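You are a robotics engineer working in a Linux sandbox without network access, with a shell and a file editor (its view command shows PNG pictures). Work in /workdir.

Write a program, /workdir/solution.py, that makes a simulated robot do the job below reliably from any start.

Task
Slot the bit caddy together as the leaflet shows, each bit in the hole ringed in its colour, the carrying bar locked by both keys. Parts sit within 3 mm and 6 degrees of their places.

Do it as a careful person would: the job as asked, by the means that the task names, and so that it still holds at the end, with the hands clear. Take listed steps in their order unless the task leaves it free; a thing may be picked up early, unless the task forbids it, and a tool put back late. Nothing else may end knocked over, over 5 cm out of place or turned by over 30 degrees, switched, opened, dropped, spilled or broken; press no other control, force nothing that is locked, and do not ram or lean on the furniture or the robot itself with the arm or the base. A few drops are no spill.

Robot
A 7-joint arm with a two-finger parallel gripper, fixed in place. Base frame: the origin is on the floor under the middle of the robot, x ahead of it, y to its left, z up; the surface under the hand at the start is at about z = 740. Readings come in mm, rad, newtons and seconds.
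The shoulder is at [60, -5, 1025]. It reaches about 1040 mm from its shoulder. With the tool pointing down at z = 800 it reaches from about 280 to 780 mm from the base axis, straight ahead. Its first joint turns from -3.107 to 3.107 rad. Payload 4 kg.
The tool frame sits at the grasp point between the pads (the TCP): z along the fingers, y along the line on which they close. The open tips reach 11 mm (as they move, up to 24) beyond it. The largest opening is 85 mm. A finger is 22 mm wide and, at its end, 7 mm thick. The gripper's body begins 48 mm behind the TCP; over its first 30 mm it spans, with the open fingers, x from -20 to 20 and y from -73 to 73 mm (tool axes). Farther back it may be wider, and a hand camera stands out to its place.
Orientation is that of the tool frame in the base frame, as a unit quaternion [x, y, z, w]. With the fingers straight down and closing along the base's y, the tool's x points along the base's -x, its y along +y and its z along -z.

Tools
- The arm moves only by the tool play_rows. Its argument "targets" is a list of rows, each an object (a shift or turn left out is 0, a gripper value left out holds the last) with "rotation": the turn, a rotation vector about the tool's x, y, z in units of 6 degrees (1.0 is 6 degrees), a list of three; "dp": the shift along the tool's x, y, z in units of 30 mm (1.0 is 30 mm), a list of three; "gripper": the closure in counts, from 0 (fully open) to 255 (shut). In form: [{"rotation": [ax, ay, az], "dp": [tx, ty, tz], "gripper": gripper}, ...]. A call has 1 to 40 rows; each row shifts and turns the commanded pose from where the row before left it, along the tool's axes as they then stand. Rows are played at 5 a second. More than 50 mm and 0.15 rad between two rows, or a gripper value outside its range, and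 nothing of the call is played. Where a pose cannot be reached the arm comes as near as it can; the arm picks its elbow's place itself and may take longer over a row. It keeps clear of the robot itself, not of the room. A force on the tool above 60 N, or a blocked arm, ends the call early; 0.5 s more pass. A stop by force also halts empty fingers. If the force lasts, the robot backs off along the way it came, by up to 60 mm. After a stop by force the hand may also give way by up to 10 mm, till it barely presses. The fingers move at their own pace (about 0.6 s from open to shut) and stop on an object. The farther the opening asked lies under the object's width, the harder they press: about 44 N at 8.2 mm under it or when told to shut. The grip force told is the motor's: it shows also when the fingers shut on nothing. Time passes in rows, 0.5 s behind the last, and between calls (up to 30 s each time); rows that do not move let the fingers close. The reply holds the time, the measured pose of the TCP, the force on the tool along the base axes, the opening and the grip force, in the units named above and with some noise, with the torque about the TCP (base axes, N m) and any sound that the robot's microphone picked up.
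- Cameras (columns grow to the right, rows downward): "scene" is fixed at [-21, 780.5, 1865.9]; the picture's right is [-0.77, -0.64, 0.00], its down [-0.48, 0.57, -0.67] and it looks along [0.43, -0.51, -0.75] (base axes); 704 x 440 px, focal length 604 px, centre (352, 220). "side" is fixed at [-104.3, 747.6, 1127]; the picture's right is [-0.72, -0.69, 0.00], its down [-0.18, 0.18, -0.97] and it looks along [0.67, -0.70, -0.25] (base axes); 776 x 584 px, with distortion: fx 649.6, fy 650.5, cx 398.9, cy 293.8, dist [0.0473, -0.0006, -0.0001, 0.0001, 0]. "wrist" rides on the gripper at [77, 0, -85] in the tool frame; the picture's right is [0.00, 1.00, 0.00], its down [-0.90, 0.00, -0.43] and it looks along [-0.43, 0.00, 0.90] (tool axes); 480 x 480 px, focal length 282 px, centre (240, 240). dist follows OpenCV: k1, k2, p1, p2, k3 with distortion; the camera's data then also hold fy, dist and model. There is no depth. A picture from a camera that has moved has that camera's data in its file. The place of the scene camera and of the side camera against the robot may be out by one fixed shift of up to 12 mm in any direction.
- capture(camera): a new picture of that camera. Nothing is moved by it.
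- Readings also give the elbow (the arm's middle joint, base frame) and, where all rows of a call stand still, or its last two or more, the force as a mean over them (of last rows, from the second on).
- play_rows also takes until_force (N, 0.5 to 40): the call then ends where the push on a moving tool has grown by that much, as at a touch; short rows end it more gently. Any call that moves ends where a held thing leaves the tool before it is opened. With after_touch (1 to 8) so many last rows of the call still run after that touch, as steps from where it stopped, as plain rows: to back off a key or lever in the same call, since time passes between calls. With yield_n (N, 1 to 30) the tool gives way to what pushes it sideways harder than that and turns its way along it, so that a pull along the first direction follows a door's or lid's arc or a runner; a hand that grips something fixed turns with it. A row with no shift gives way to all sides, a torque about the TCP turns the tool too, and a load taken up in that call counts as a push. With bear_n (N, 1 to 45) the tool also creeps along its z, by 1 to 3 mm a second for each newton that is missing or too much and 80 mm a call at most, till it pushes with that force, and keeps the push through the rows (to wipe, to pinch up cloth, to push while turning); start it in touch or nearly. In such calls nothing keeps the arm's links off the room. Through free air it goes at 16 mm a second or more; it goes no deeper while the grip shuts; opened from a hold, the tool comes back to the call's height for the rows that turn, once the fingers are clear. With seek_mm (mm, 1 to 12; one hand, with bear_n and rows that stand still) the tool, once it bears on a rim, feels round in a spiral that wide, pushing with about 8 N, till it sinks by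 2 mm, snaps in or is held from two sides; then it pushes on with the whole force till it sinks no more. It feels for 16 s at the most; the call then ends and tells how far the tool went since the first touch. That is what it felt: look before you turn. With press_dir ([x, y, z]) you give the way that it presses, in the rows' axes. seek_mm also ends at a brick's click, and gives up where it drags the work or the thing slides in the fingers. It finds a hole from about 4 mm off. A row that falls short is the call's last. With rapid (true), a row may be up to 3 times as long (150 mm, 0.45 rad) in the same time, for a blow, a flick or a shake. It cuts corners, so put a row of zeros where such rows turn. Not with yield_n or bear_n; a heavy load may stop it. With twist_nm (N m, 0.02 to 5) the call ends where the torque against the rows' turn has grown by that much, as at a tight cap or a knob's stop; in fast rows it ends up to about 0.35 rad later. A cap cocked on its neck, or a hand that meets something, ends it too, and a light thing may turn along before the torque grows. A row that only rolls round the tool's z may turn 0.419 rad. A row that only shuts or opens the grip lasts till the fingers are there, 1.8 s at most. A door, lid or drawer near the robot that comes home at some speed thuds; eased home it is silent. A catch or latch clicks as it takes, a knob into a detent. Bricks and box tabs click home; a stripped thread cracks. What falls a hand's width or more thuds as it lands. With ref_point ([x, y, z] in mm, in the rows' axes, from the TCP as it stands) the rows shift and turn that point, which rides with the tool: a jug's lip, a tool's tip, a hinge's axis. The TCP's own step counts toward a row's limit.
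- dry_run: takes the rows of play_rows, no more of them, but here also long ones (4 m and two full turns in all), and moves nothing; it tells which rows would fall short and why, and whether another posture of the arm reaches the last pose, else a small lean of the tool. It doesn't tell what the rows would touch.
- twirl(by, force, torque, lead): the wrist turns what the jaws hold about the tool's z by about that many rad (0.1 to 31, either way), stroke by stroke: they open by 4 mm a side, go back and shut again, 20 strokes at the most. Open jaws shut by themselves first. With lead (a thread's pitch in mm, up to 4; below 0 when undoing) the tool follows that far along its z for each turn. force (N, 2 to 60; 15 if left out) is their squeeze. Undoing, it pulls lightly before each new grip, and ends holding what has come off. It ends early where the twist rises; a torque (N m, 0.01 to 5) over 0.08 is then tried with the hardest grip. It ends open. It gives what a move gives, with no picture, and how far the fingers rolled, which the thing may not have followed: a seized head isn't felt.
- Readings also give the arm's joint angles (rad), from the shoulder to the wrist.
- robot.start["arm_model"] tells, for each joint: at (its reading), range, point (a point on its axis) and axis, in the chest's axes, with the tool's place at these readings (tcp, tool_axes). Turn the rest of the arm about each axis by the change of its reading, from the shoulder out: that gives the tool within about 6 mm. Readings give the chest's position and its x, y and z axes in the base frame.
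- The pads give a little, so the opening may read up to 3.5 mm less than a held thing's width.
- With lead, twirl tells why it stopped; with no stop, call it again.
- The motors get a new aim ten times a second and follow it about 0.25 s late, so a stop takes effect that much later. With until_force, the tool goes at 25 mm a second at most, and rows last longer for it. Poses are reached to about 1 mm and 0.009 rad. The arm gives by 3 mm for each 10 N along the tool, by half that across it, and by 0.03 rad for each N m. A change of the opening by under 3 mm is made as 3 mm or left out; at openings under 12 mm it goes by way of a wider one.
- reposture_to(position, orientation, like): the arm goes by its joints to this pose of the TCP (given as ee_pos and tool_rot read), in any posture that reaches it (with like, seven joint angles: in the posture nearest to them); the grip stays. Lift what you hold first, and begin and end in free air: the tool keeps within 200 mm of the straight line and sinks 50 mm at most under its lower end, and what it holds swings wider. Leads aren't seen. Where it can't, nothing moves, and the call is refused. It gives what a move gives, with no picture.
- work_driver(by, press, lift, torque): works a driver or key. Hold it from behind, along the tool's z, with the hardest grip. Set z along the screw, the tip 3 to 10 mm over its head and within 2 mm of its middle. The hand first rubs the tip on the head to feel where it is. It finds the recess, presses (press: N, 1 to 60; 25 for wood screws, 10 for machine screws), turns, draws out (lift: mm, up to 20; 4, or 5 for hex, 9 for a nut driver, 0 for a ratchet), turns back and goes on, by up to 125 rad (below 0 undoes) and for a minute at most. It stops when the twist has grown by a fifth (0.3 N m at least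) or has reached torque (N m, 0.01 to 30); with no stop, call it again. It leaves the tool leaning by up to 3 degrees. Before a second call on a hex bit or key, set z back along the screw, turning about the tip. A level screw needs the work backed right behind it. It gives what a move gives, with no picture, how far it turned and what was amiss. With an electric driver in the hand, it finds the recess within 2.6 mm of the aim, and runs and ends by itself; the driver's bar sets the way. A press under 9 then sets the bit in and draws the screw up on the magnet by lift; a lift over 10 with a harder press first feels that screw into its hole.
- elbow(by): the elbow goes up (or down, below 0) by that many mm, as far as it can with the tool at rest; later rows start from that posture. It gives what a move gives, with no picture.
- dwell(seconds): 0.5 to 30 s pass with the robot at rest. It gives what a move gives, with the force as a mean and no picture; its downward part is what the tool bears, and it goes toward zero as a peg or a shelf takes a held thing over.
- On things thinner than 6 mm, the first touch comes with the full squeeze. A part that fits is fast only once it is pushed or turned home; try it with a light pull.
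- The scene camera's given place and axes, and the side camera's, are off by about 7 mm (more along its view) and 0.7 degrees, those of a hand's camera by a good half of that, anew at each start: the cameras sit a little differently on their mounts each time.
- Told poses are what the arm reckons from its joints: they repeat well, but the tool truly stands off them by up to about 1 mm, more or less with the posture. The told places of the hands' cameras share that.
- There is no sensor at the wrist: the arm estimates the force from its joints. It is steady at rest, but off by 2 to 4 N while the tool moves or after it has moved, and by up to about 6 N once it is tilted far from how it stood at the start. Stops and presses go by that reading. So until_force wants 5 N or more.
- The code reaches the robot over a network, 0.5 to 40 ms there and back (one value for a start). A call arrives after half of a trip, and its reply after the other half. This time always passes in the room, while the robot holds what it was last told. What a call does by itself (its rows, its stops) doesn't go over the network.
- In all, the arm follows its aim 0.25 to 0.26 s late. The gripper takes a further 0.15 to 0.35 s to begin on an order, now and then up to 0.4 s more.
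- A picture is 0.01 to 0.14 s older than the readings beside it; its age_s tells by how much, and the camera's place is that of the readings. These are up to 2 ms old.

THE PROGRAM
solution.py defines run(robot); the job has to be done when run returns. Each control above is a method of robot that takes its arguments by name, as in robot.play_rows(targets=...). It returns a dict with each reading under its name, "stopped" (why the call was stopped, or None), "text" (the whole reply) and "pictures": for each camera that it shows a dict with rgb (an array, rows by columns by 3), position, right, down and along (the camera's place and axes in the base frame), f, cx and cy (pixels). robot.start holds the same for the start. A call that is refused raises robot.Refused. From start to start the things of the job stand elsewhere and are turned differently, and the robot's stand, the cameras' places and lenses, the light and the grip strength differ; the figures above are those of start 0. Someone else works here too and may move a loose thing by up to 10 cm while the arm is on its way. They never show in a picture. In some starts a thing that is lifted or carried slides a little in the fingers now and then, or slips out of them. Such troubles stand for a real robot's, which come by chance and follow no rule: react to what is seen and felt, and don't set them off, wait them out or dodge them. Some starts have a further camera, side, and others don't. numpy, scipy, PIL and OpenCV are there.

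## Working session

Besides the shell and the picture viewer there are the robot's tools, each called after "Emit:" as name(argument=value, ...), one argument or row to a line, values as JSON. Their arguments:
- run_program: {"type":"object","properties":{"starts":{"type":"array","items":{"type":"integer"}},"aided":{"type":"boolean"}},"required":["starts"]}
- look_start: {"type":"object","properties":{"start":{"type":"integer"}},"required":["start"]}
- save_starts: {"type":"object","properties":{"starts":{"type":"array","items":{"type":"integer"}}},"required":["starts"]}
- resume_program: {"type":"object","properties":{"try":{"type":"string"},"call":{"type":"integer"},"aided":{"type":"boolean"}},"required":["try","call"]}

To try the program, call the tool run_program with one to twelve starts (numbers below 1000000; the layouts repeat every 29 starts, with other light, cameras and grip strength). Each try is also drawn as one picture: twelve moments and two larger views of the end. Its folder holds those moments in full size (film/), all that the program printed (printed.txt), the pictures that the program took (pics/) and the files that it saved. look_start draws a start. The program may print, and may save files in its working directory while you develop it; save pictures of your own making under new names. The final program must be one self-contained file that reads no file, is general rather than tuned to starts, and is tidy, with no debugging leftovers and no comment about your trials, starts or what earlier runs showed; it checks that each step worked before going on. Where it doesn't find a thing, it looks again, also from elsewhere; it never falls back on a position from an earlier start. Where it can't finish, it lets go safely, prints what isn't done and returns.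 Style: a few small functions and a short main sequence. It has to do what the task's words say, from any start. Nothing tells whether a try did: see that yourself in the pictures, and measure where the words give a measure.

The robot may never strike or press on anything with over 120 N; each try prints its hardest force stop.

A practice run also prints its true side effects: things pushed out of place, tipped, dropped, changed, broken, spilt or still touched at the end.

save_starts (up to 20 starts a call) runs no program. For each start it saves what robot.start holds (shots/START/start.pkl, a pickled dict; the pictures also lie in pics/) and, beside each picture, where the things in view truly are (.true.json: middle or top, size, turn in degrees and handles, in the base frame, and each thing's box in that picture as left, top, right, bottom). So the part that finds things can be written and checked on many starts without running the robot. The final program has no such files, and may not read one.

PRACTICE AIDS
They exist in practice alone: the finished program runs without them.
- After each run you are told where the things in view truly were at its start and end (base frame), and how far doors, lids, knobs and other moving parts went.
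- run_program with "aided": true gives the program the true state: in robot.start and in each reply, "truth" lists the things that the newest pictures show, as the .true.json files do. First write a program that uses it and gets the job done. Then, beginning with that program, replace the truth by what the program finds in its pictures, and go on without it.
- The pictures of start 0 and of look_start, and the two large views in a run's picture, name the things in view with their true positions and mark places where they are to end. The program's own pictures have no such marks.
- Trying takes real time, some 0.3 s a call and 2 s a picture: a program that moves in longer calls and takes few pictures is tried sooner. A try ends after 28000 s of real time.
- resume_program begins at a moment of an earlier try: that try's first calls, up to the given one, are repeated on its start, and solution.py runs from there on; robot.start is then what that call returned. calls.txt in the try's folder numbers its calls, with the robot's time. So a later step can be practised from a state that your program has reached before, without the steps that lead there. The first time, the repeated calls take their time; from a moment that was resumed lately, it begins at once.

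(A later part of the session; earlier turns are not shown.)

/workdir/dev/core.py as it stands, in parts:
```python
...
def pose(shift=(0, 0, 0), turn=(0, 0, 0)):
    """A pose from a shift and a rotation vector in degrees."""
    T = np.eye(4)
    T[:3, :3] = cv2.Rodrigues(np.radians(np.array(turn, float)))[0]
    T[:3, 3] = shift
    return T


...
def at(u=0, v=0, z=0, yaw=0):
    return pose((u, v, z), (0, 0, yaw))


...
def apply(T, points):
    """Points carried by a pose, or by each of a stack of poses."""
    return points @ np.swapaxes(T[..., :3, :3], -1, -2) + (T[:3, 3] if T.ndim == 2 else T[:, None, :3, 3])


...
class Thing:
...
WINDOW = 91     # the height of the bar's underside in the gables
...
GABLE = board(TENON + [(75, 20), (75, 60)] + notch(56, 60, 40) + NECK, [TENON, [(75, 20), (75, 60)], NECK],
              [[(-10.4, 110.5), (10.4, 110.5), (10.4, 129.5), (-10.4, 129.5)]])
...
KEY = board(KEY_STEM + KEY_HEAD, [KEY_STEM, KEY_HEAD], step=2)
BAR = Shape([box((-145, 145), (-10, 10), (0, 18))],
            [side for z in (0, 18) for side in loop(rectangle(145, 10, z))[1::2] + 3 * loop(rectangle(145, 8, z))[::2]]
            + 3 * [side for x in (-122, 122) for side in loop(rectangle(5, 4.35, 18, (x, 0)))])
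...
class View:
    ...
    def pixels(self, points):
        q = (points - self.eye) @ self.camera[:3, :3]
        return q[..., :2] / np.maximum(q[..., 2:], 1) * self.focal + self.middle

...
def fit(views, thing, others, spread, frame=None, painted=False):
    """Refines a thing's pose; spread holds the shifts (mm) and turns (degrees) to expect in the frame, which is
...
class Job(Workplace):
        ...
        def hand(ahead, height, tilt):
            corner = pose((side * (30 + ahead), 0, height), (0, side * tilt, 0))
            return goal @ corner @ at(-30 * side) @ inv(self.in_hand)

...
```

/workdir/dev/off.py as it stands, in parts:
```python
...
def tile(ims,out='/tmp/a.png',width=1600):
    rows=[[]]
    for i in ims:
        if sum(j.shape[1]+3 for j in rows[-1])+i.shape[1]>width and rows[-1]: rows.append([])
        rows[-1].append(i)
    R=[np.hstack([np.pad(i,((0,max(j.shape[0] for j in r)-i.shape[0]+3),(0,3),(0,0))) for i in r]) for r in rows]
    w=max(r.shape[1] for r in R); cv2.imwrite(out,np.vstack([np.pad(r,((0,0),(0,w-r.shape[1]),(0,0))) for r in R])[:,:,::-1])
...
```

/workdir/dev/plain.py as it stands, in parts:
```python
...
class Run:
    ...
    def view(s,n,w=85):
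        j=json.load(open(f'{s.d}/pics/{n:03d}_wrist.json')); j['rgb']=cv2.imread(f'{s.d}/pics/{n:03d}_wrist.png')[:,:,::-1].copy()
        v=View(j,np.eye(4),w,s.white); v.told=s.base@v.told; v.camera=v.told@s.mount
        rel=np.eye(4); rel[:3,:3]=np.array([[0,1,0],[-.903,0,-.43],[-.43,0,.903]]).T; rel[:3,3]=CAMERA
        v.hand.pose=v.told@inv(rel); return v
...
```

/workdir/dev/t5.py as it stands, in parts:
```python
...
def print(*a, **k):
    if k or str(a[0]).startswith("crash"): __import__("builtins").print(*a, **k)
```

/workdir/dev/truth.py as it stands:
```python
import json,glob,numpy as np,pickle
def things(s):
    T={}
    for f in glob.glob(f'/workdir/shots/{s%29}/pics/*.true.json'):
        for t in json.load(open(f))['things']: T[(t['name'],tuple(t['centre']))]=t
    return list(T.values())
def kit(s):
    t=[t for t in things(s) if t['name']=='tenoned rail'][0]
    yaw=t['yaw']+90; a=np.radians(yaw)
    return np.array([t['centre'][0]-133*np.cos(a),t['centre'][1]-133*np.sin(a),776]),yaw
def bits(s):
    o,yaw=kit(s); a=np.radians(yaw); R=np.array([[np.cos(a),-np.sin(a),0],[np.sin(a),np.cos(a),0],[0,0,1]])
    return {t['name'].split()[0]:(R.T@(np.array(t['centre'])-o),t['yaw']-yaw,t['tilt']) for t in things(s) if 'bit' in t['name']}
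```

Emit:
run_program(
  starts=[510,511,512,513,514,515,516,517,518,519],
  aided=false,
)

```text
start 510: the program ran to its end; ended at 1497 s after 782 calls; force stops 0; side effects: none; picture: runs/028_start510/film.png
truly, at the start (base frame, mm): gable end middle [131.0, 569.0, 826.0], turned 45.0 degrees; long side rail middle [301.0, 576.0, 772.0], turned -45.0 degrees; gable end middle [170.0, 530.0, 826.0], turned 45.0 degrees; long side rail middle [343.0, 619.0, 772.0], turned -45.0 degrees; tenoned rail middle [564.0, 402.0, 782.0], turned -45.0 degrees; cross divider middle [209.0, 491.0, 772.0], turned 45.0 degrees; cross divider middle [246.0, 454.0, 772.0], turned 45.0 degrees; cross divider middle [284.0, 416.0, 772.0], turned 45.0 degrees; white boring bit middle [713.0, 156.0, 795.0], turned -45.0 degrees; yellow boring bit middle [708.0, 63.0, 795.0], turned -45.0 degrees; orange boring bit middle [801.0, 69.0, 795.0], turned -45.0 degrees; red boring bit middle [620.0, 151.0, 795.0], turned -45.0 degrees; green boring bit middle [765.0, -29.0, 758.0], turned -122.0 degrees; blue boring bit middle [733.0, 229.0, 761.0], turned 62.0 degrees; purple boring bit middle [656.0, 68.0, 762.0], turned -130.0 degrees; black boring bit middle [824.0, 174.0, 757.0], turned 12.0 degrees
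truly, at the end (base frame, mm): gable end middle [391.0, 388.0, 830.0], turned 45.0 degrees; long side rail middle [431.0, 268.0, 796.0], turned 135.0 degrees; gable end middle [550.0, 229.0, 830.0], turned 45.0 degrees; long side rail middle [510.0, 348.0, 796.0], turned 135.0 degrees; tenoned rail middle [470.0, 308.0, 786.0], turned -45.0 degrees; cross divider middle [431.0, 348.0, 796.0], turned 45.0 degrees; cross divider middle [510.0, 269.0, 796.0], turned 45.0 degrees; cross divider middle [470.0, 308.0, 796.0], turned 45.0 degrees; white boring bit middle [391.0, 348.0, 799.0], turned -90.0 degrees; yellow boring bit middle [431.0, 308.0, 799.0], turned 0.0 degrees; orange boring bit middle [470.0, 269.0, 799.0], turned -75.0 degrees; red boring bit middle [510.0, 229.0, 799.0], turned 90.0 degrees; green boring bit middle [431.0, 388.0, 799.0], turned 137.0 degrees; blue boring bit middle [471.0, 348.0, 799.0], turned 78.0 degrees; purple boring bit middle [510.0, 308.0, 799.0], turned -107.0 degrees; black boring bit middle [550.0, 269.0, 799.0], turned 24.0 degrees
The caddy is complete.

start 511: the program ran to its end; ended at 1130 s after 646 calls; force stops 0; side effects: none; picture: runs/028_start511/film.png
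truly, at the start (base frame, mm): gable end middle [495.0, 510.0, 826.0], turned 0.0 degrees; long side rail middle [620.0, 395.0, 772.0], turned -90.0 degrees; gable end middle [495.0, 455.0, 826.0], turned 0.0 degrees; long side rail middle [680.0, 395.0, 772.0], turned -90.0 degrees; tenoned rail middle [683.0, 85.0, 782.0], turned -90.0 degrees; cross divider middle [495.0, 400.0, 772.0], turned 0.0 degrees; cross divider middle [495.0, 347.0, 772.0], turned 0.0 degrees; cross divider middle [495.0, 294.0, 772.0], turned 0.0 degrees; white boring bit middle [615.0, -194.0, 795.0], turned -90.0 degrees; yellow boring bit middle [545.0, -256.0, 795.0], turned -90.0 degrees; orange boring bit middle [615.0, -318.0, 795.0], turned -90.0 degrees; red boring bit middle [545.0, -132.0, 795.0], turned -90.0 degrees; green boring bit middle [475.0, -361.0, 760.0], turned 102.0 degrees; blue boring bit middle [666.0, -145.0, 761.0], turned 7.0 degrees; purple boring bit middle [545.0, -194.0, 795.0], turned -90.0 degrees; black boring bit middle [640.0, -248.0, 795.0], turned -78.0 degrees
truly, at the end (base frame, mm): gable end middle [551.0, 198.0, 830.0], turned 0.0 degrees; long side rail middle [495.0, 86.0, 796.0], turned -90.0 degrees; gable end middle [550.0, -27.0, 830.0], turned 0.0 degrees; long side rail middle [607.0, 86.0, 796.0], turned -90.0 degrees; tenoned rail middle [551.0, 86.0, 786.0], turned -90.0 degrees; cross divider middle [551.0, 85.0, 796.0], turned 0.0 degrees; cross divider middle [550.0, 29.0, 796.0], turned 0.0 degrees; cross divider middle [551.0, 141.0, 796.0], turned 0.0 degrees; white boring bit middle [523.0, 169.0, 799.0], turned -150.0 degrees; yellow boring bit middle [522.0, 113.0, 799.0], turned -75.0 degrees; orange boring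 bit middle [523.0, 58.0, 799.0], turned -60.0 degrees; red boring bit middle [523.0, 2.0, 799.0], turned 0.0 degrees; green boring bit middle [579.0, 169.0, 799.0], turned 67.0 degrees; blue boring bit middle [579.0, 113.0, 799.0], turned 40.0 degrees; purple boring bit middle [578.0, 58.0, 799.0], turned -60.0 degrees; black boring bit middle [579.0, 1.0, 799.0], turned 12.0 degrees
Trying again: the divider slipped.
The caddy is complete.

start 512: the program ran to its end; ended at 1437 s after 778 calls; force stops 0; side effects: none; picture: runs/028_start512/film.png
truly, at the start (base frame, mm): gable end middle [495.0, 410.0, 826.0], turned 0.0 degrees; long side rail middle [620.0, 295.0, 772.0], turned -90.0 degrees; gable end middle [495.0, 355.0, 826.0], turned 0.0 degrees; long side rail middle [680.0, 295.0, 772.0], turned -90.0 degrees; tenoned rail middle [683.0, -15.0, 782.0], turned -90.0 degrees; cross divider middle [495.0, 300.0, 772.0], turned 0.0 degrees; cross divider middle [495.0, 247.0, 772.0], turned 0.0 degrees; cross divider middle [495.0, 194.0, 772.0], turned 0.0 degrees; white boring bit middle [615.0, -294.0, 795.0], turned -90.0 degrees; yellow boring bit middle [545.0, -356.0, 795.0], turned -90.0 degrees; orange boring bit middle [617.0, -416.0, 796.0], turned -93.0 degrees; red boring bit middle [545.0, -232.0, 795.0], turned -90.0 degrees; green boring bit middle [591.0, -463.0, 768.0], turned -117.0 degrees; blue boring bit middle [676.0, -213.0, 761.0], turned 13.0 degrees; purple boring bit middle [513.0, -312.0, 762.0], turned -173.0 degrees; black boring bit middle [668.0, -327.0, 764.0], turned 35.0 degrees
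truly, at the end (base frame, mm): gable end middle [550.0, 97.0, 830.0], turned 0.0 degrees; long side rail middle [494.0, -14.0, 796.0], turned 90.0 degrees; gable end middle [550.0, -127.0, 830.0], turned 0.0 degrees; long side rail middle [606.0, -14.0, 796.0], turned 90.0 degrees; tenoned rail middle [550.0, -15.0, 786.0], turned -90.0 degrees; cross divider middle [550.0, -15.0, 796.0], turned 0.0 degrees; cross divider middle [550.0, -71.0, 796.0], turned 0.0 degrees; cross divider middle [549.0, 41.0, 796.0], turned 0.0 degrees; white boring bit middle [522.0, 69.0, 799.0], turned -165.0 degrees; yellow boring bit middle [522.0, 13.0, 799.0], turned -45.0 degrees; orange boring bit middle [522.0, -43.0, 799.0], turned -153.0 degrees; red boring bit middle [522.0, -98.0, 799.0], turned 0.0 degrees; green boring bit middle [578.0, 69.0, 799.0], turned 132.0 degrees; blue boring bit middle [578.0, 13.0, 799.0], turned 1.0 degrees; purple boring bit middle [578.0, -43.0, 799.0], turned -177.0 degrees; black boring bit middle [578.0, -99.0, 799.0], turned 173.0 degrees
Trying again: the green does not go in.
The caddy is complete.

start 513: the program ran to its end; ended at 1498 s after 796 calls; force stops 0; side effects: none; picture: runs/028_start513/film.png
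truly, at the start (base frame, mm): gable end middle [445.0, 360.0, 826.0], turned 0.0 degrees; long side rail middle [570.0, 245.0, 772.0], turned -90.0 degrees; gable end middle [445.0, 305.0, 826.0], turned 0.0 degrees; long side rail middle [630.0, 245.0, 772.0], turned -90.0 degrees; tenoned rail middle [633.0, -65.0, 782.0], turned -90.0 degrees; cross divider middle [445.0, 250.0, 772.0], turned 0.0 degrees; cross divider middle [445.0, 197.0, 772.0], turned 0.0 degrees; cross divider middle [445.0, 144.0, 772.0], turned 0.0 degrees; white boring bit middle [565.0, -344.0, 795.0], turned -90.0 degrees; yellow boring bit middle [495.0, -406.0, 795.0], turned -90.0 degrees; orange boring bit middle [565.0, -468.0, 795.0], turned -90.0 degrees; red boring bit middle [495.0, -282.0, 795.0], turned -90.0 degrees; green boring bit middle [551.0, -569.0, 748.0], turned -64.0 degrees; blue boring bit middle [628.0, -252.0, 761.0], turned -125.0 degrees; purple boring bit middle [446.0, -335.0, 762.0], turned -164.0 degrees; black boring bit middle [635.0, -416.0, 762.0], turned -54.0 degrees
truly, at the end (base frame, mm): gable end middle [500.0, -177.0, 830.0], turned 0.0 degrees; long side rail middle [557.0, -64.0, 796.0], turned 90.0 degrees; gable end middle [501.0, 47.0, 830.0], turned 0.0 degrees; long side rail middle [445.0, -64.0, 796.0], turned 90.0 degrees; tenoned rail middle [500.0, -65.0, 786.0], turned -90.0 degrees; cross divider middle [501.0, -8.0, 796.0], turned 0.0 degrees; cross divider middle [501.0, -65.0, 796.0], turned 0.0 degrees; cross divider middle [501.0, -121.0, 796.0], turned 0.0 degrees; white boring bit middle [473.0, 20.0, 799.0], turned -165.0 degrees; yellow boring bit middle [472.0, -37.0, 799.0], turned -30.0 degrees; orange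 boring bit middle [472.0, -93.0, 799.0], turned -72.0 degrees; red boring bit middle [473.0, -149.0, 799.0], turned -7.0 degrees; green boring bit middle [529.0, 19.0, 799.0], turned 72.0 degrees; blue boring bit middle [527.0, -38.0, 800.0], turned 15.0 degrees; purple boring bit middle [527.0, -94.0, 800.0], turned 110.0 degrees; black boring bit middle [528.0, -149.0, 799.0], turned -102.0 degrees
Trying again: the gable slipped.
Trying again: the black does not go in.
The caddy is complete.

start 514: the program ran to its end; ended at 1394 s after 732 calls; force stops 0; side effects: none; picture: runs/028_start514/film.png
truly, at the start (base frame, mm): gable end middle [545.0, 460.0, 826.0], turned 0.0 degrees; long side rail middle [670.0, 345.0, 772.0], turned -90.0 degrees; gable end middle [545.0, 405.0, 826.0], turned 0.0 degrees; long side rail middle [730.0, 345.0, 772.0], turned -90.0 degrees; tenoned rail middle [733.0, 35.0, 782.0], turned -90.0 degrees; cross divider middle [545.0, 350.0, 772.0], turned 0.0 degrees; cross divider middle [545.0, 297.0, 772.0], turned 0.0 degrees; cross divider middle [545.0, 244.0, 772.0], turned 0.0 degrees; white boring bit middle [665.0, -244.0, 795.0], turned -90.0 degrees; yellow boring bit middle [595.0, -306.0, 795.0], turned -90.0 degrees; orange boring bit middle [665.0, -368.0, 795.0], turned -90.0 degrees; red boring bit middle [595.0, -182.0, 795.0], turned -90.0 degrees; green boring bit middle [567.0, -414.0, 758.0], turned -149.0 degrees; blue boring bit middle [678.0, -93.0, 779.0], turned 20.0 degrees; purple boring bit middle [569.0, -231.0, 778.0], turned 143.0 degrees; black boring bit middle [665.0, -306.0, 795.0], turned -90.0 degrees
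truly, at the end (base frame, mm): gable end middle [600.0, 148.0, 830.0], turned 0.0 degrees; long side rail middle [544.0, 36.0, 796.0], turned -90.0 degrees; gable end middle [600.0, -76.0, 830.0], turned 0.0 degrees; long side rail middle [656.0, 36.0, 796.0], turned -90.0 degrees; tenoned rail middle [600.0, 36.0, 786.0], turned -90.0 degrees; cross divider middle [601.0, -20.0, 796.0], turned 0.0 degrees; cross divider middle [600.0, 36.0, 796.0], turned 0.0 degrees; cross divider middle [600.0, 92.0, 796.0], turned 0.0 degrees; white boring bit middle [573.0, 119.0, 799.0], turned -165.0 degrees; yellow boring bit middle [572.0, 64.0, 799.0], turned -56.0 degrees; orange boring bit middle [573.0, 8.0, 799.0], turned 0.0 degrees; red boring bit middle [573.0, -48.0, 799.0], turned 11.0 degrees; green boring bit middle [628.0, 120.0, 799.0], turned 113.0 degrees; blue boring bit middle [629.0, 64.0, 799.0], turned -169.0 degrees; purple boring bit middle [629.0, 8.0, 799.0], turned 34.0 degrees; black boring bit middle [629.0, -48.0, 799.0], turned 4.0 degrees
Trying again: the blue slipped.
Trying again: the gable slipped.
Trying again: the side rail slipped.
The caddy is complete.

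start 515: the program ran to its end; ended at 1372 s after 734 calls; force stops 0; side effects: none; picture: runs/028_start515/film.png
truly, at the start (base frame, mm): gable end middle [495.0, 510.0, 826.0], turned 0.0 degrees; long side rail middle [620.0, 395.0, 772.0], turned -90.0 degrees; gable end middle [495.0, 455.0, 826.0], turned 0.0 degrees; long side rail middle [680.0, 395.0, 772.0], turned -90.0 degrees; tenoned rail middle [683.0, 85.0, 782.0], turned -90.0 degrees; cross divider middle [495.0, 400.0, 772.0], turned 0.0 degrees; cross divider middle [495.0, 347.0, 772.0], turned 0.0 degrees; cross divider middle [495.0, 294.0, 772.0], turned 0.0 degrees; white boring bit middle [615.0, -194.0, 795.0], turned -90.0 degrees; yellow boring bit middle [545.0, -256.0, 795.0], turned -90.0 degrees; orange boring bit middle [615.0, -318.0, 795.0], turned -90.0 degrees; red boring bit middle [545.0, -132.0, 795.0], turned -90.0 degrees; green boring bit middle [531.0, -458.0, 748.0], turned -121.0 degrees; blue boring bit middle [682.0, -150.0, 761.0], turned -19.0 degrees; purple boring bit middle [545.0, -194.0, 795.0], turned -90.0 degrees; black boring bit middle [731.0, -274.0, 756.0], turned -142.0 degrees
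truly, at the end (base frame, mm): gable end middle [550.0, 197.0, 830.0], turned 0.0 degrees; long side rail middle [494.0, 86.0, 796.0], turned -90.0 degrees; gable end middle [550.0, -26.0, 830.0], turned 0.0 degrees; long side rail middle [606.0, 85.0, 796.0], turned -90.0 degrees; tenoned rail middle [550.0, 86.0, 786.0], turned -90.0 degrees; cross divider middle [550.0, 86.0, 796.0], turned 0.0 degrees; cross divider middle [550.0, 30.0, 796.0], turned 0.0 degrees; cross divider middle [550.0, 142.0, 796.0], turned 0.0 degrees; white boring bit middle [523.0, 169.0, 799.0], turned -165.0 degrees; yellow boring bit middle [523.0, 114.0, 799.0], turned -75.0 degrees; orange boring bit middle [522.0, 58.0, 799.0], turned -30.0 degrees; red boring bit middle [522.0, 2.0, 799.0], turned 0.0 degrees; green boring bit middle [579.0, 169.0, 799.0], turned -124.0 degrees; blue boring bit middle [578.0, 113.0, 799.0], turned 137.0 degrees; purple boring bit middle [578.0, 57.0, 799.0], turned -90.0 degrees; black boring bit middle [578.0, 1.0, 799.0], turned -101.0 degrees
Trying again: the gable slipped.
The caddy is complete.

start 516: the program ran to its end; ended at 1384 s after 776 calls; force stops 0; side effects: none; picture: runs/028_start516/film.png
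truly, at the start (base frame, mm): gable end middle [495.0, 310.0, 826.0], turned 0.0 degrees; long side rail middle [620.0, 195.0, 772.0], turned -90.0 degrees; gable end middle [495.0, 255.0, 826.0], turned 0.0 degrees; long side rail middle [680.0, 195.0, 772.0], turned -90.0 degrees; tenoned rail middle [683.0, -115.0, 782.0], turned -90.0 degrees; cross divider middle [495.0, 200.0, 772.0], turned 0.0 degrees; cross divider middle [495.0, 147.0, 772.0], turned 0.0 degrees; cross divider middle [495.0, 94.0, 772.0], turned 0.0 degrees; white boring bit middle [615.0, -394.0, 795.0], turned -90.0 degrees; yellow boring bit middle [545.0, -456.0, 795.0], turned -90.0 degrees; orange boring bit middle [615.0, -518.0, 795.0], turned -90.0 degrees; red boring bit middle [545.0, -332.0, 795.0], turned -90.0 degrees; green boring bit middle [461.0, -485.0, 760.0], turned 124.0 degrees; blue boring bit middle [647.0, -302.0, 765.0], turned 16.0 degrees; purple boring bit middle [514.0, -393.0, 775.0], turned 116.0 degrees; black boring bit middle [615.0, -456.0, 795.0], turned -90.0 degrees
truly, at the end (base frame, mm): gable end middle [551.0, -2.0, 830.0], turned 0.0 degrees; long side rail middle [495.0, -114.0, 796.0], turned 90.0 degrees; gable end middle [551.0, -226.0, 830.0], turned 0.0 degrees; long side rail middle [607.0, -114.0, 796.0], turned 90.0 degrees; tenoned rail middle [550.0, -114.0, 786.0], turned -90.0 degrees; cross divider middle [550.0, -114.0, 796.0], turned 0.0 degrees; cross divider middle [551.0, -170.0, 796.0], turned 0.0 degrees; cross divider middle [550.0, -58.0, 796.0], turned 0.0 degrees; white boring bit middle [523.0, -30.0, 799.0], turned -135.0 degrees; yellow boring bit middle [523.0, -87.0, 799.0], turned -60.0 degrees; orange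 boring bit middle [523.0, -143.0, 799.0], turned -78.0 degrees; red boring bit middle [523.0, -199.0, 799.0], turned 60.0 degrees; green boring bit middle [579.0, -30.0, 799.0], turned -166.0 degrees; blue boring bit middle [579.0, -86.0, 799.0], turned 33.0 degrees; purple boring bit middle [579.0, -143.0, 799.0], turned 110.0 degrees; black boring bit middle [578.0, -199.0, 799.0], turned -120.0 degrees
Trying again: the side rail slipped.
Trying again: the divider slipped.
Trying again: the divider slipped.
The caddy is complete.

start 517: the program ran to its end; ended at 1215 s after 675 calls; force stops 0; side effects: none; picture: runs/028_start517/film.png
truly, at the start (base frame, mm): gable end middle [495.0, 560.0, 826.0], turned 0.0 degrees; long side rail middle [620.0, 445.0, 772.0], turned -90.0 degrees; gable end middle [495.0, 505.0, 826.0], turned 0.0 degrees; long side rail middle [680.0, 445.0, 772.0], turned -90.0 degrees; tenoned rail middle [683.0, 135.0, 782.0], turned -90.0 degrees; cross divider middle [495.0, 450.0, 772.0], turned 0.0 degrees; cross divider middle [495.0, 397.0, 772.0], turned 0.0 degrees; cross divider middle [495.0, 344.0, 772.0], turned 0.0 degrees; white boring bit middle [615.0, -144.0, 795.0], turned -90.0 degrees; yellow boring bit middle [545.0, -206.0, 795.0], turned -90.0 degrees; orange boring bit middle [615.0, -268.0, 795.0], turned -90.0 degrees; red boring bit middle [545.0, -82.0, 795.0], turned -90.0 degrees; green boring bit middle [576.0, -306.0, 760.0], turned -86.0 degrees; blue boring bit middle [652.0, -62.0, 761.0], turned -155.0 degrees; purple boring bit middle [502.0, -130.0, 762.0], turned 2.0 degrees; black boring bit middle [615.0, -206.0, 795.0], turned -90.0 degrees
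truly, at the end (base frame, mm): gable end middle [550.0, 247.0, 830.0], turned 0.0 degrees; long side rail middle [606.0, 136.0, 796.0], turned -90.0 degrees; gable end middle [550.0, 23.0, 830.0], turned 0.0 degrees; long side rail middle [494.0, 136.0, 796.0], turned -90.0 degrees; tenoned rail middle [550.0, 136.0, 786.0], turned -90.0 degrees; cross divider middle [550.0, 136.0, 796.0], turned 0.0 degrees; cross divider middle [550.0, 80.0, 796.0], turned 0.0 degrees; cross divider middle [550.0, 192.0, 796.0], turned 0.0 degrees; white boring bit middle [522.0, 219.0, 799.0], turned -150.0 degrees; yellow boring bit middle [522.0, 163.0, 799.0], turned -90.0 degrees; orange boring bit middle [522.0, 107.0, 799.0], turned -45.0 degrees; red boring bit middle [523.0, 52.0, 799.0], turned 0.0 degrees; green boring bit middle [578.0, 219.0, 799.0], turned -21.0 degrees; blue boring bit middle [578.0, 163.0, 799.0], turned 77.0 degrees; purple boring bit middle [578.0, 107.0, 799.0], turned 146.0 degrees; black boring bit middle [579.0, 51.0, 799.0], turned -30.0 degrees
The caddy is complete.

start 518: the program ran to its end; ended at 1503 s after 785 calls; force stops 0; side effects: none; picture: runs/028_start518/film.png
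truly, at the start (base frame, mm): gable end middle [545.0, 310.0, 826.0], turned 0.0 degrees; long side rail middle [670.0, 195.0, 772.0], turned -90.0 degrees; gable end middle [545.0, 255.0, 826.0], turned 0.0 degrees; long side rail middle [730.0, 195.0, 772.0], turned -90.0 degrees; tenoned rail middle [733.0, -115.0, 782.0], turned -90.0 degrees; cross divider middle [545.0, 200.0, 772.0], turned 0.0 degrees; cross divider middle [545.0, 147.0, 772.0], turned 0.0 degrees; cross divider middle [545.0, 94.0, 772.0], turned 0.0 degrees; white boring bit middle [665.0, -394.0, 795.0], turned -90.0 degrees; yellow boring bit middle [595.0, -456.0, 795.0], turned -90.0 degrees; orange boring bit middle [665.0, -518.0, 795.0], turned -90.0 degrees; red boring bit middle [595.0, -330.0, 796.0], turned -90.0 degrees; green boring bit middle [548.0, -494.0, 760.0], turned -12.0 degrees; blue boring bit middle [706.0, -323.0, 761.0], turned -6.0 degrees; purple boring bit middle [565.0, -370.0, 775.0], turned -30.0 degrees; black boring bit middle [729.0, -464.0, 764.0], turned -36.0 degrees
truly, at the end (base frame, mm): gable end middle [600.0, -227.0, 830.0], turned 0.0 degrees; long side rail middle [656.0, -115.0, 796.0], turned 90.0 degrees; gable end middle [600.0, -3.0, 830.0], turned 0.0 degrees; long side rail middle [544.0, -115.0, 796.0], turned 90.0 degrees; tenoned rail middle [600.0, -115.0, 786.0], turned -90.0 degrees; cross divider middle [600.0, -115.0, 796.0], turned 0.0 degrees; cross divider middle [600.0, -171.0, 796.0], turned 0.0 degrees; cross divider middle [599.0, -59.0, 796.0], turned 0.0 degrees; white boring bit middle [572.0, -30.0, 799.0], turned 60.0 degrees; yellow boring bit middle [572.0, -87.0, 799.0], turned -90.0 degrees; orange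 boring bit middle [572.0, -142.0, 799.0], turned -90.0 degrees; red boring bit middle [571.0, -199.0, 799.0], turned 75.0 degrees; green boring bit middle [628.0, -30.0, 799.0], turned -148.0 degrees; blue boring bit middle [628.0, -87.0, 799.0], turned 31.0 degrees; purple boring bit middle [628.0, -142.0, 799.0], turned 37.0 degrees; black boring bit middle [628.0, -198.0, 799.0], turned 40.0 degrees
Trying again: the gable slipped.
Trying again: the divider slipped.
The caddy is complete.

start 519: the program ran to its end; ended at 1336 s after 712 calls; force stops 0; side effects: none; picture: runs/028_start519/film.png
truly, at the start (base frame, mm): gable end middle [545.0, 410.0, 826.0], turned 0.0 degrees; long side rail middle [670.0, 295.0, 772.0], turned -90.0 degrees; gable end middle [545.0, 355.0, 826.0], turned 0.0 degrees; long side rail middle [730.0, 295.0, 772.0], turned -90.0 degrees; tenoned rail middle [733.0, -15.0, 782.0], turned -90.0 degrees; cross divider middle [545.0, 300.0, 772.0], turned 0.0 degrees; cross divider middle [545.0, 247.0, 772.0], turned 0.0 degrees; cross divider middle [545.0, 194.0, 772.0], turned 0.0 degrees; white boring bit middle [665.0, -294.0, 795.0], turned -90.0 degrees; yellow boring bit middle [595.0, -356.0, 795.0], turned -90.0 degrees; orange boring bit middle [665.0, -418.0, 795.0], turned -90.0 degrees; red boring bit middle [595.0, -232.0, 795.0], turned -90.0 degrees; green boring bit middle [546.0, -375.0, 760.0], turned -176.0 degrees; blue boring bit middle [722.0, -212.0, 761.0], turned 54.0 degrees; purple boring bit middle [553.0, -280.0, 762.0], turned -156.0 degrees; black boring bit middle [665.0, -356.0, 795.0], turned -90.0 degrees
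truly, at the end (base frame, mm): gable end middle [600.0, 97.0, 830.0], turned 0.0 degrees; long side rail middle [544.0, -15.0, 796.0], turned 90.0 degrees; gable end middle [600.0, -127.0, 830.0], turned 0.0 degrees; long side rail middle [656.0, -15.0, 796.0], turned 90.0 degrees; tenoned rail middle [600.0, -15.0, 786.0], turned -90.0 degrees; cross divider middle [599.0, 41.0, 796.0], turned 0.0 degrees; cross divider middle [600.0, -71.0, 796.0], turned 0.0 degrees; cross divider middle [599.0, -15.0, 796.0], turned 0.0 degrees; white boring bit middle [572.0, 68.0, 799.0], turned -135.0 degrees; yellow boring bit middle [572.0, 12.0, 799.0], turned -45.0 degrees; orange boring bit middle [572.0, -43.0, 799.0], turned -105.0 degrees; red boring bit middle [572.0, -100.0, 799.0], turned 0.0 degrees; green boring bit middle [628.0, 68.0, 799.0], turned 74.0 degrees; blue boring bit middle [628.0, 12.0, 799.0], turned 5.0 degrees; purple boring bit middle [628.0, -43.0, 799.0], turned 135.0 degrees; black boring bit middle [628.0, -99.0, 799.0], turned 8.0 degrees
The caddy is complete.
```

```bash
cd /workdir; cp solution.py solution_028.py; ls runs/028_start510 runs/028_start510/film; python -c "
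from PIL import Image; print(Image.open('runs/028_start510/film.png').size)"
```

```text
runs/028_start510:
calls.txt
film
film.png
pics
printed.txt
solution.py

runs/028_start510/film:
00_0s.png
01_38s.png
02_71s.png
03_155s.png
04_227s.png
05_340s.png
06_491s.png
07_676s.png
08_943s.png
09_1106s.png
10_1292s.png
11_1497s.png
(1280, 1000)
```

View /workdir/runs/028_start510/film.png

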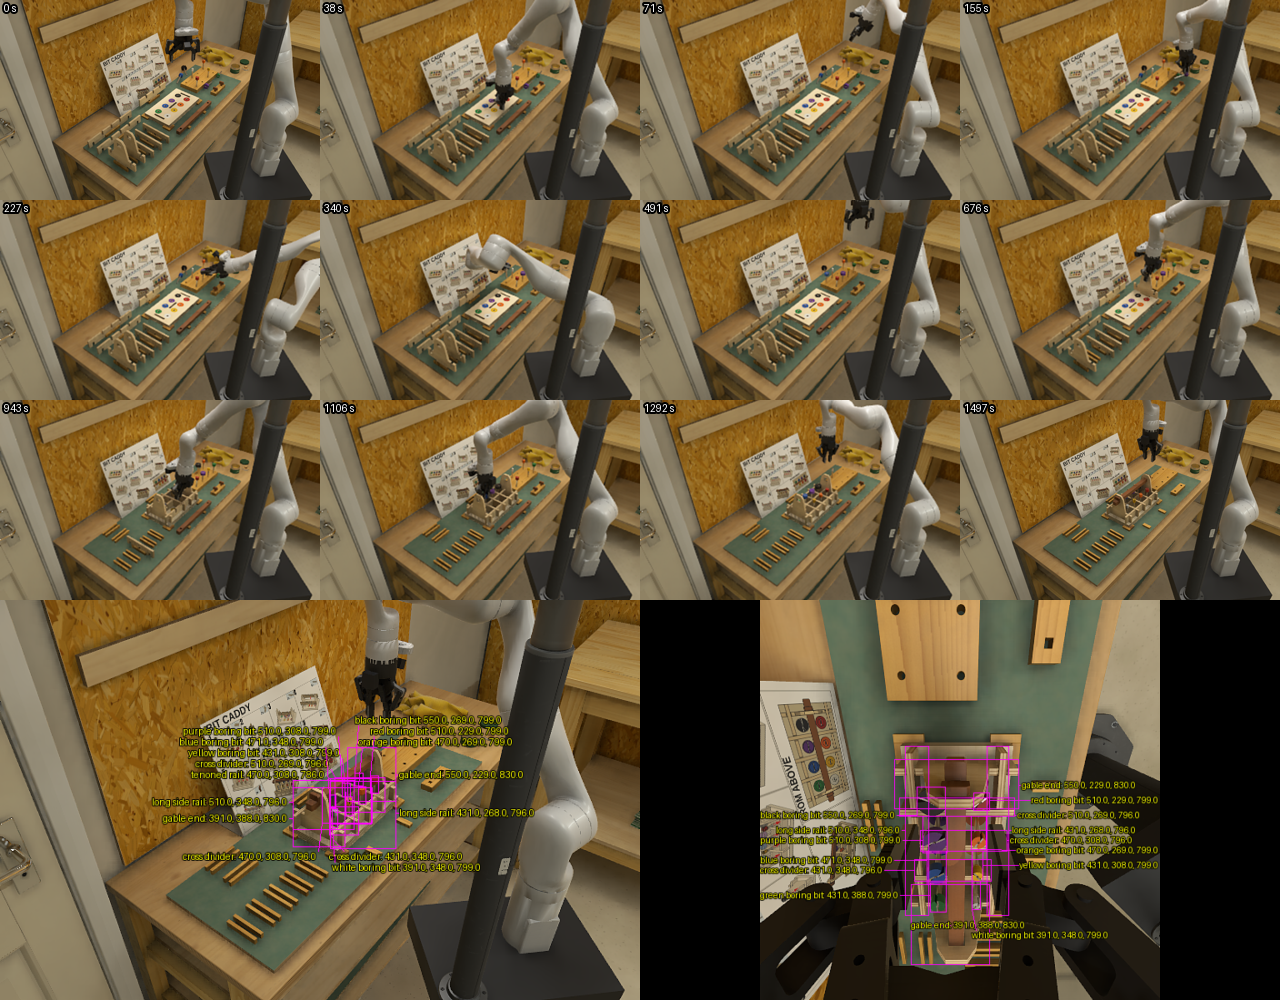

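```bash
cd /workdir; ls runs/028_start510/pics | tail -6; python -c "
from PIL import Image; import glob; print(Image.open(glob.glob('runs/028_start510/film/11*')[0]).size)"; cat dev/plain.py; tail -12 runs/028_start510/calls.txt | cut -c1-150
```

```text
825_wrist.json
825_wrist.png
828_wrist.json
828_wrist.png
834_wrist.json
834_wrist.png
(640, 400)
# offline views from the plain pictures of a run of the final build
from off import *
import json
class Run:
    def __init__(s,name,origin,yaw=0):
        s.d='/workdir/runs/'+name; s.base=inv(at(*origin,yaw)); s.mount=np.eye(4); s.white=None
        ns=sorted(int(f.split('/')[-1].split('_')[0]) for f in glob.glob(s.d+'/pics/*_wrist.json')); s.ns=ns
        vs=[s.view(n) for n in ns[2:7]]
        sup,P,s.mount,_=calib(vs); s.base=inv(P)@s.base; v=s.view(ns[3])
        s.white=tones_of(np.median(v.colours(v.pixels(box((-110,-100,100,110),range(-100,101,10),(MAT,)))),axis=0)/BACKDROPS['mat'])
        print('calib',round(sup,2),vec(P))
    def view(s,n,w=85):
        j=json.load(open(f'{s.d}/pics/{n:03d}_wrist.json')); j['rgb']=cv2.imread(f'{s.d}/pics/{n:03d}_wrist.png')[:,:,::-1].copy()
        v=View(j,np.eye(4),w,s.white); v.told=s.base@v.told; v.camera=v.told@s.mount
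        rel=np.eye(4); rel[:3,:3]=np.array([[0,1,0],[-.903,0,-.43],[-.43,0,.903]]).T; rel[:3,3]=CAMERA
        v.hand.pose=v.told@inv(rel); return v
    def views(s,a,b): return [s.view(n) for n in s.ns if a<=n<=b]
NOM=[at(-55,370,MAT),at(-55,425,MAT),at(133,0,MAT,90),at(70,310,MAT,90),at(130,310,MAT,90),at(-55,209,MAT),at(-55,262,MAT),at(-55,315,MAT)]+[None]*8+[at(-133,0,-14,90),at(-105,-250,MAT),at(-105,-320,MAT)]
def nominal_job():
    J=blank_job(); J.block.pose=at(30,-310,MAT)
    for p,T in zip(J.parts,NOM):
        if T is not None: p.pose,p.lost,p.rack.pose=T,False,T
    return J
import core; core.log=lambda *a:print(*a); core.vec=vec
771 1479.0 s play_rows
772 1479.0 s capture
773 1482.9 s play_rows
774 1484.8 s play_rows
775 1484.8 s capture
776 1486.0 s play_rows
777 1490.3 s play_rows
778 1492.6 s play_rows
779 1494.3 s play_rows
780 1495.6 s play_rows
781 1495.6 s capture
782 1496.9 s play_rows
```

```bash
cd /workdir/dev; cat > _v.py <<'E'
from plain import *
import truth, io, contextlib
ims=[]
for s in range(510,520):
    o,yaw=truth.kit(s)
    with contextlib.redirect_stdout(io.StringIO()): R=Run(f'028_start{s}',o,yaw)
    V=[R.view(n) for n in R.ns[-16:]]
    row=[]; txt=[]
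    for side in (1,-1):
        T=at(0,122*side,WINDOW-11); c=apply(T,np.array([0,0,30.]))
        near=[v for v in V if norm(v.hand.pose[:2,3]-c[:2])<50 and v.hand.pose[2,3]>150]
        v=near[-1]; k=Thing('key',KEY,T); bar=Thing('bar',BAR,at(0,0,WINDOW,90))
        G=[Thing('g',GABLE,at(0,y,-20)) for y in (-112,112)]
        x,y=v.pixels(c).astype(int); im=cv2.resize((255*(v.rgb/255)**.7).astype('u1')[max(y-55,0):y+55,max(x-55,0):x+55],(200,200),interpolation=cv2.INTER_CUBIC)
        im=np.ascontiguousarray(im[::-1,::-1]); cv2.putText(im,f'{s} {side:+d}',(3,14),0,.45,(0,0,255),1); row.append(im)
        sup=fit([v],k,[bar]+G,(1,1,2,.5,.5,.5)); txt.append(f'{sup:.2f} {(k.pose-T)[:3,3].round(1)}')
    print(s,*txt); ims+=row
tile(ims,width=1250)
E
python _v.py
```

```text
510 0.94 [ 1.5 -0.  -1. ] 0.89 [ 0.9  0.6 -0.3]
511 1.00 [ 1.6 -0.3 -0.4] 1.00 [ 0.3 -0.4 -0.7]
512 0.98 [ 0.6 -0.  -0.8] 0.92 [-0.1  0.8 -0.1]
513 0.98 [ 2.1  0.2 -1.6] 0.77 [ 0.6  1.3 -0. ]
514 0.98 [ 1.6  0.4 -1. ] 0.95 [0.5 1.  0.2]
515 0.97 [-0.6 -0.9 -0.7] 0.94 [ 1.5 -1.2 -2.1]
516 0.92 [ 1.6  0.1 -0.5] 1.00 [ 0.9  0.3 -0.3]
517 0.94 [-0.7 -0.1 -0.4] 0.97 [-0.3  0.2 -0.2]
518 0.98 [-0.7 -0.9 -0.1] 0.97 [-0.5 -0.2 -0.8]
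519 0.98 [-0.4 -0.3 -0.6] 0.94 [ 0.2 -0.1 -0.3]
```

View /tmp/a.png

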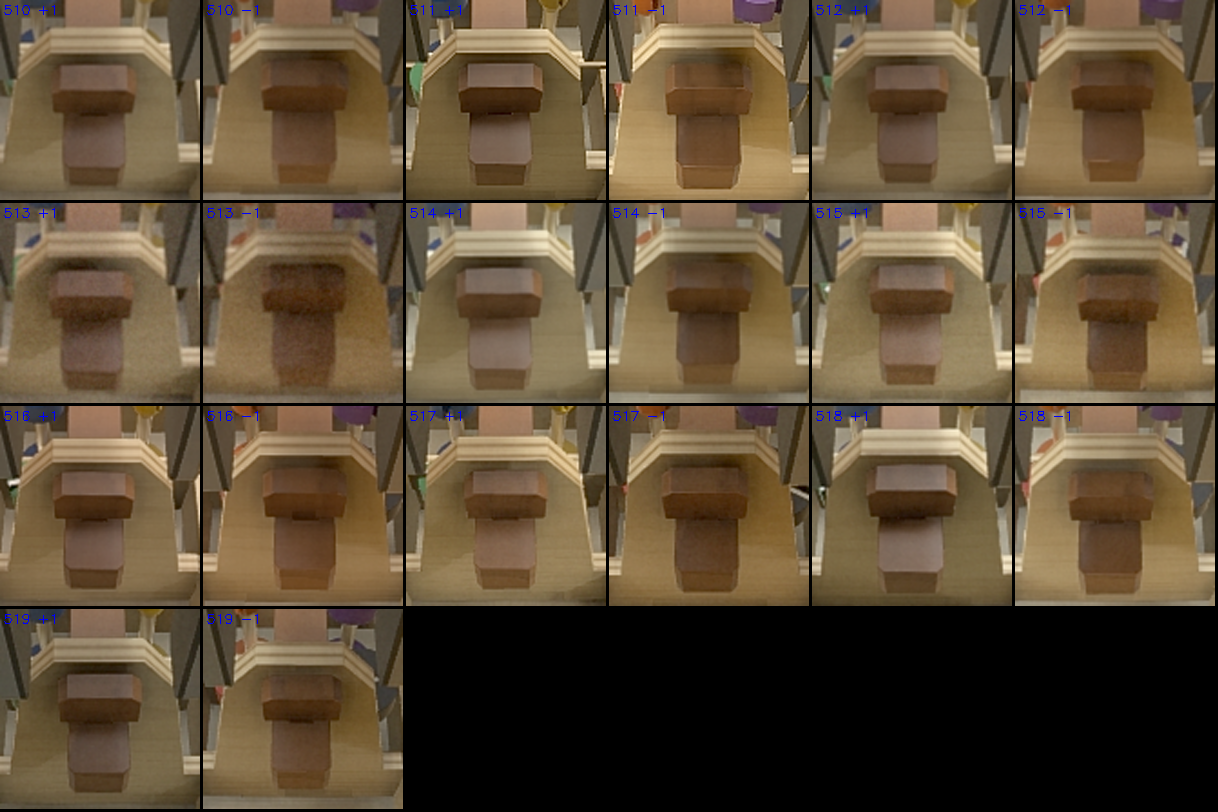

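```bash
cd /workdir; cp dev/_v.py dev/keys.py; sed -i "s/for s in range(510,520):/for s in map(int,sys.argv[2:]):/; s/f'028_start{s}'/f'{sys.argv[1]}_start{s}'/" dev/keys.py; cmp solution.py solution_028.py; rm -rf runs/01[0-8]_*/pics; df -h . | tail -1
```

```text
/dev/vda        252G   14G   68G  18% /
```

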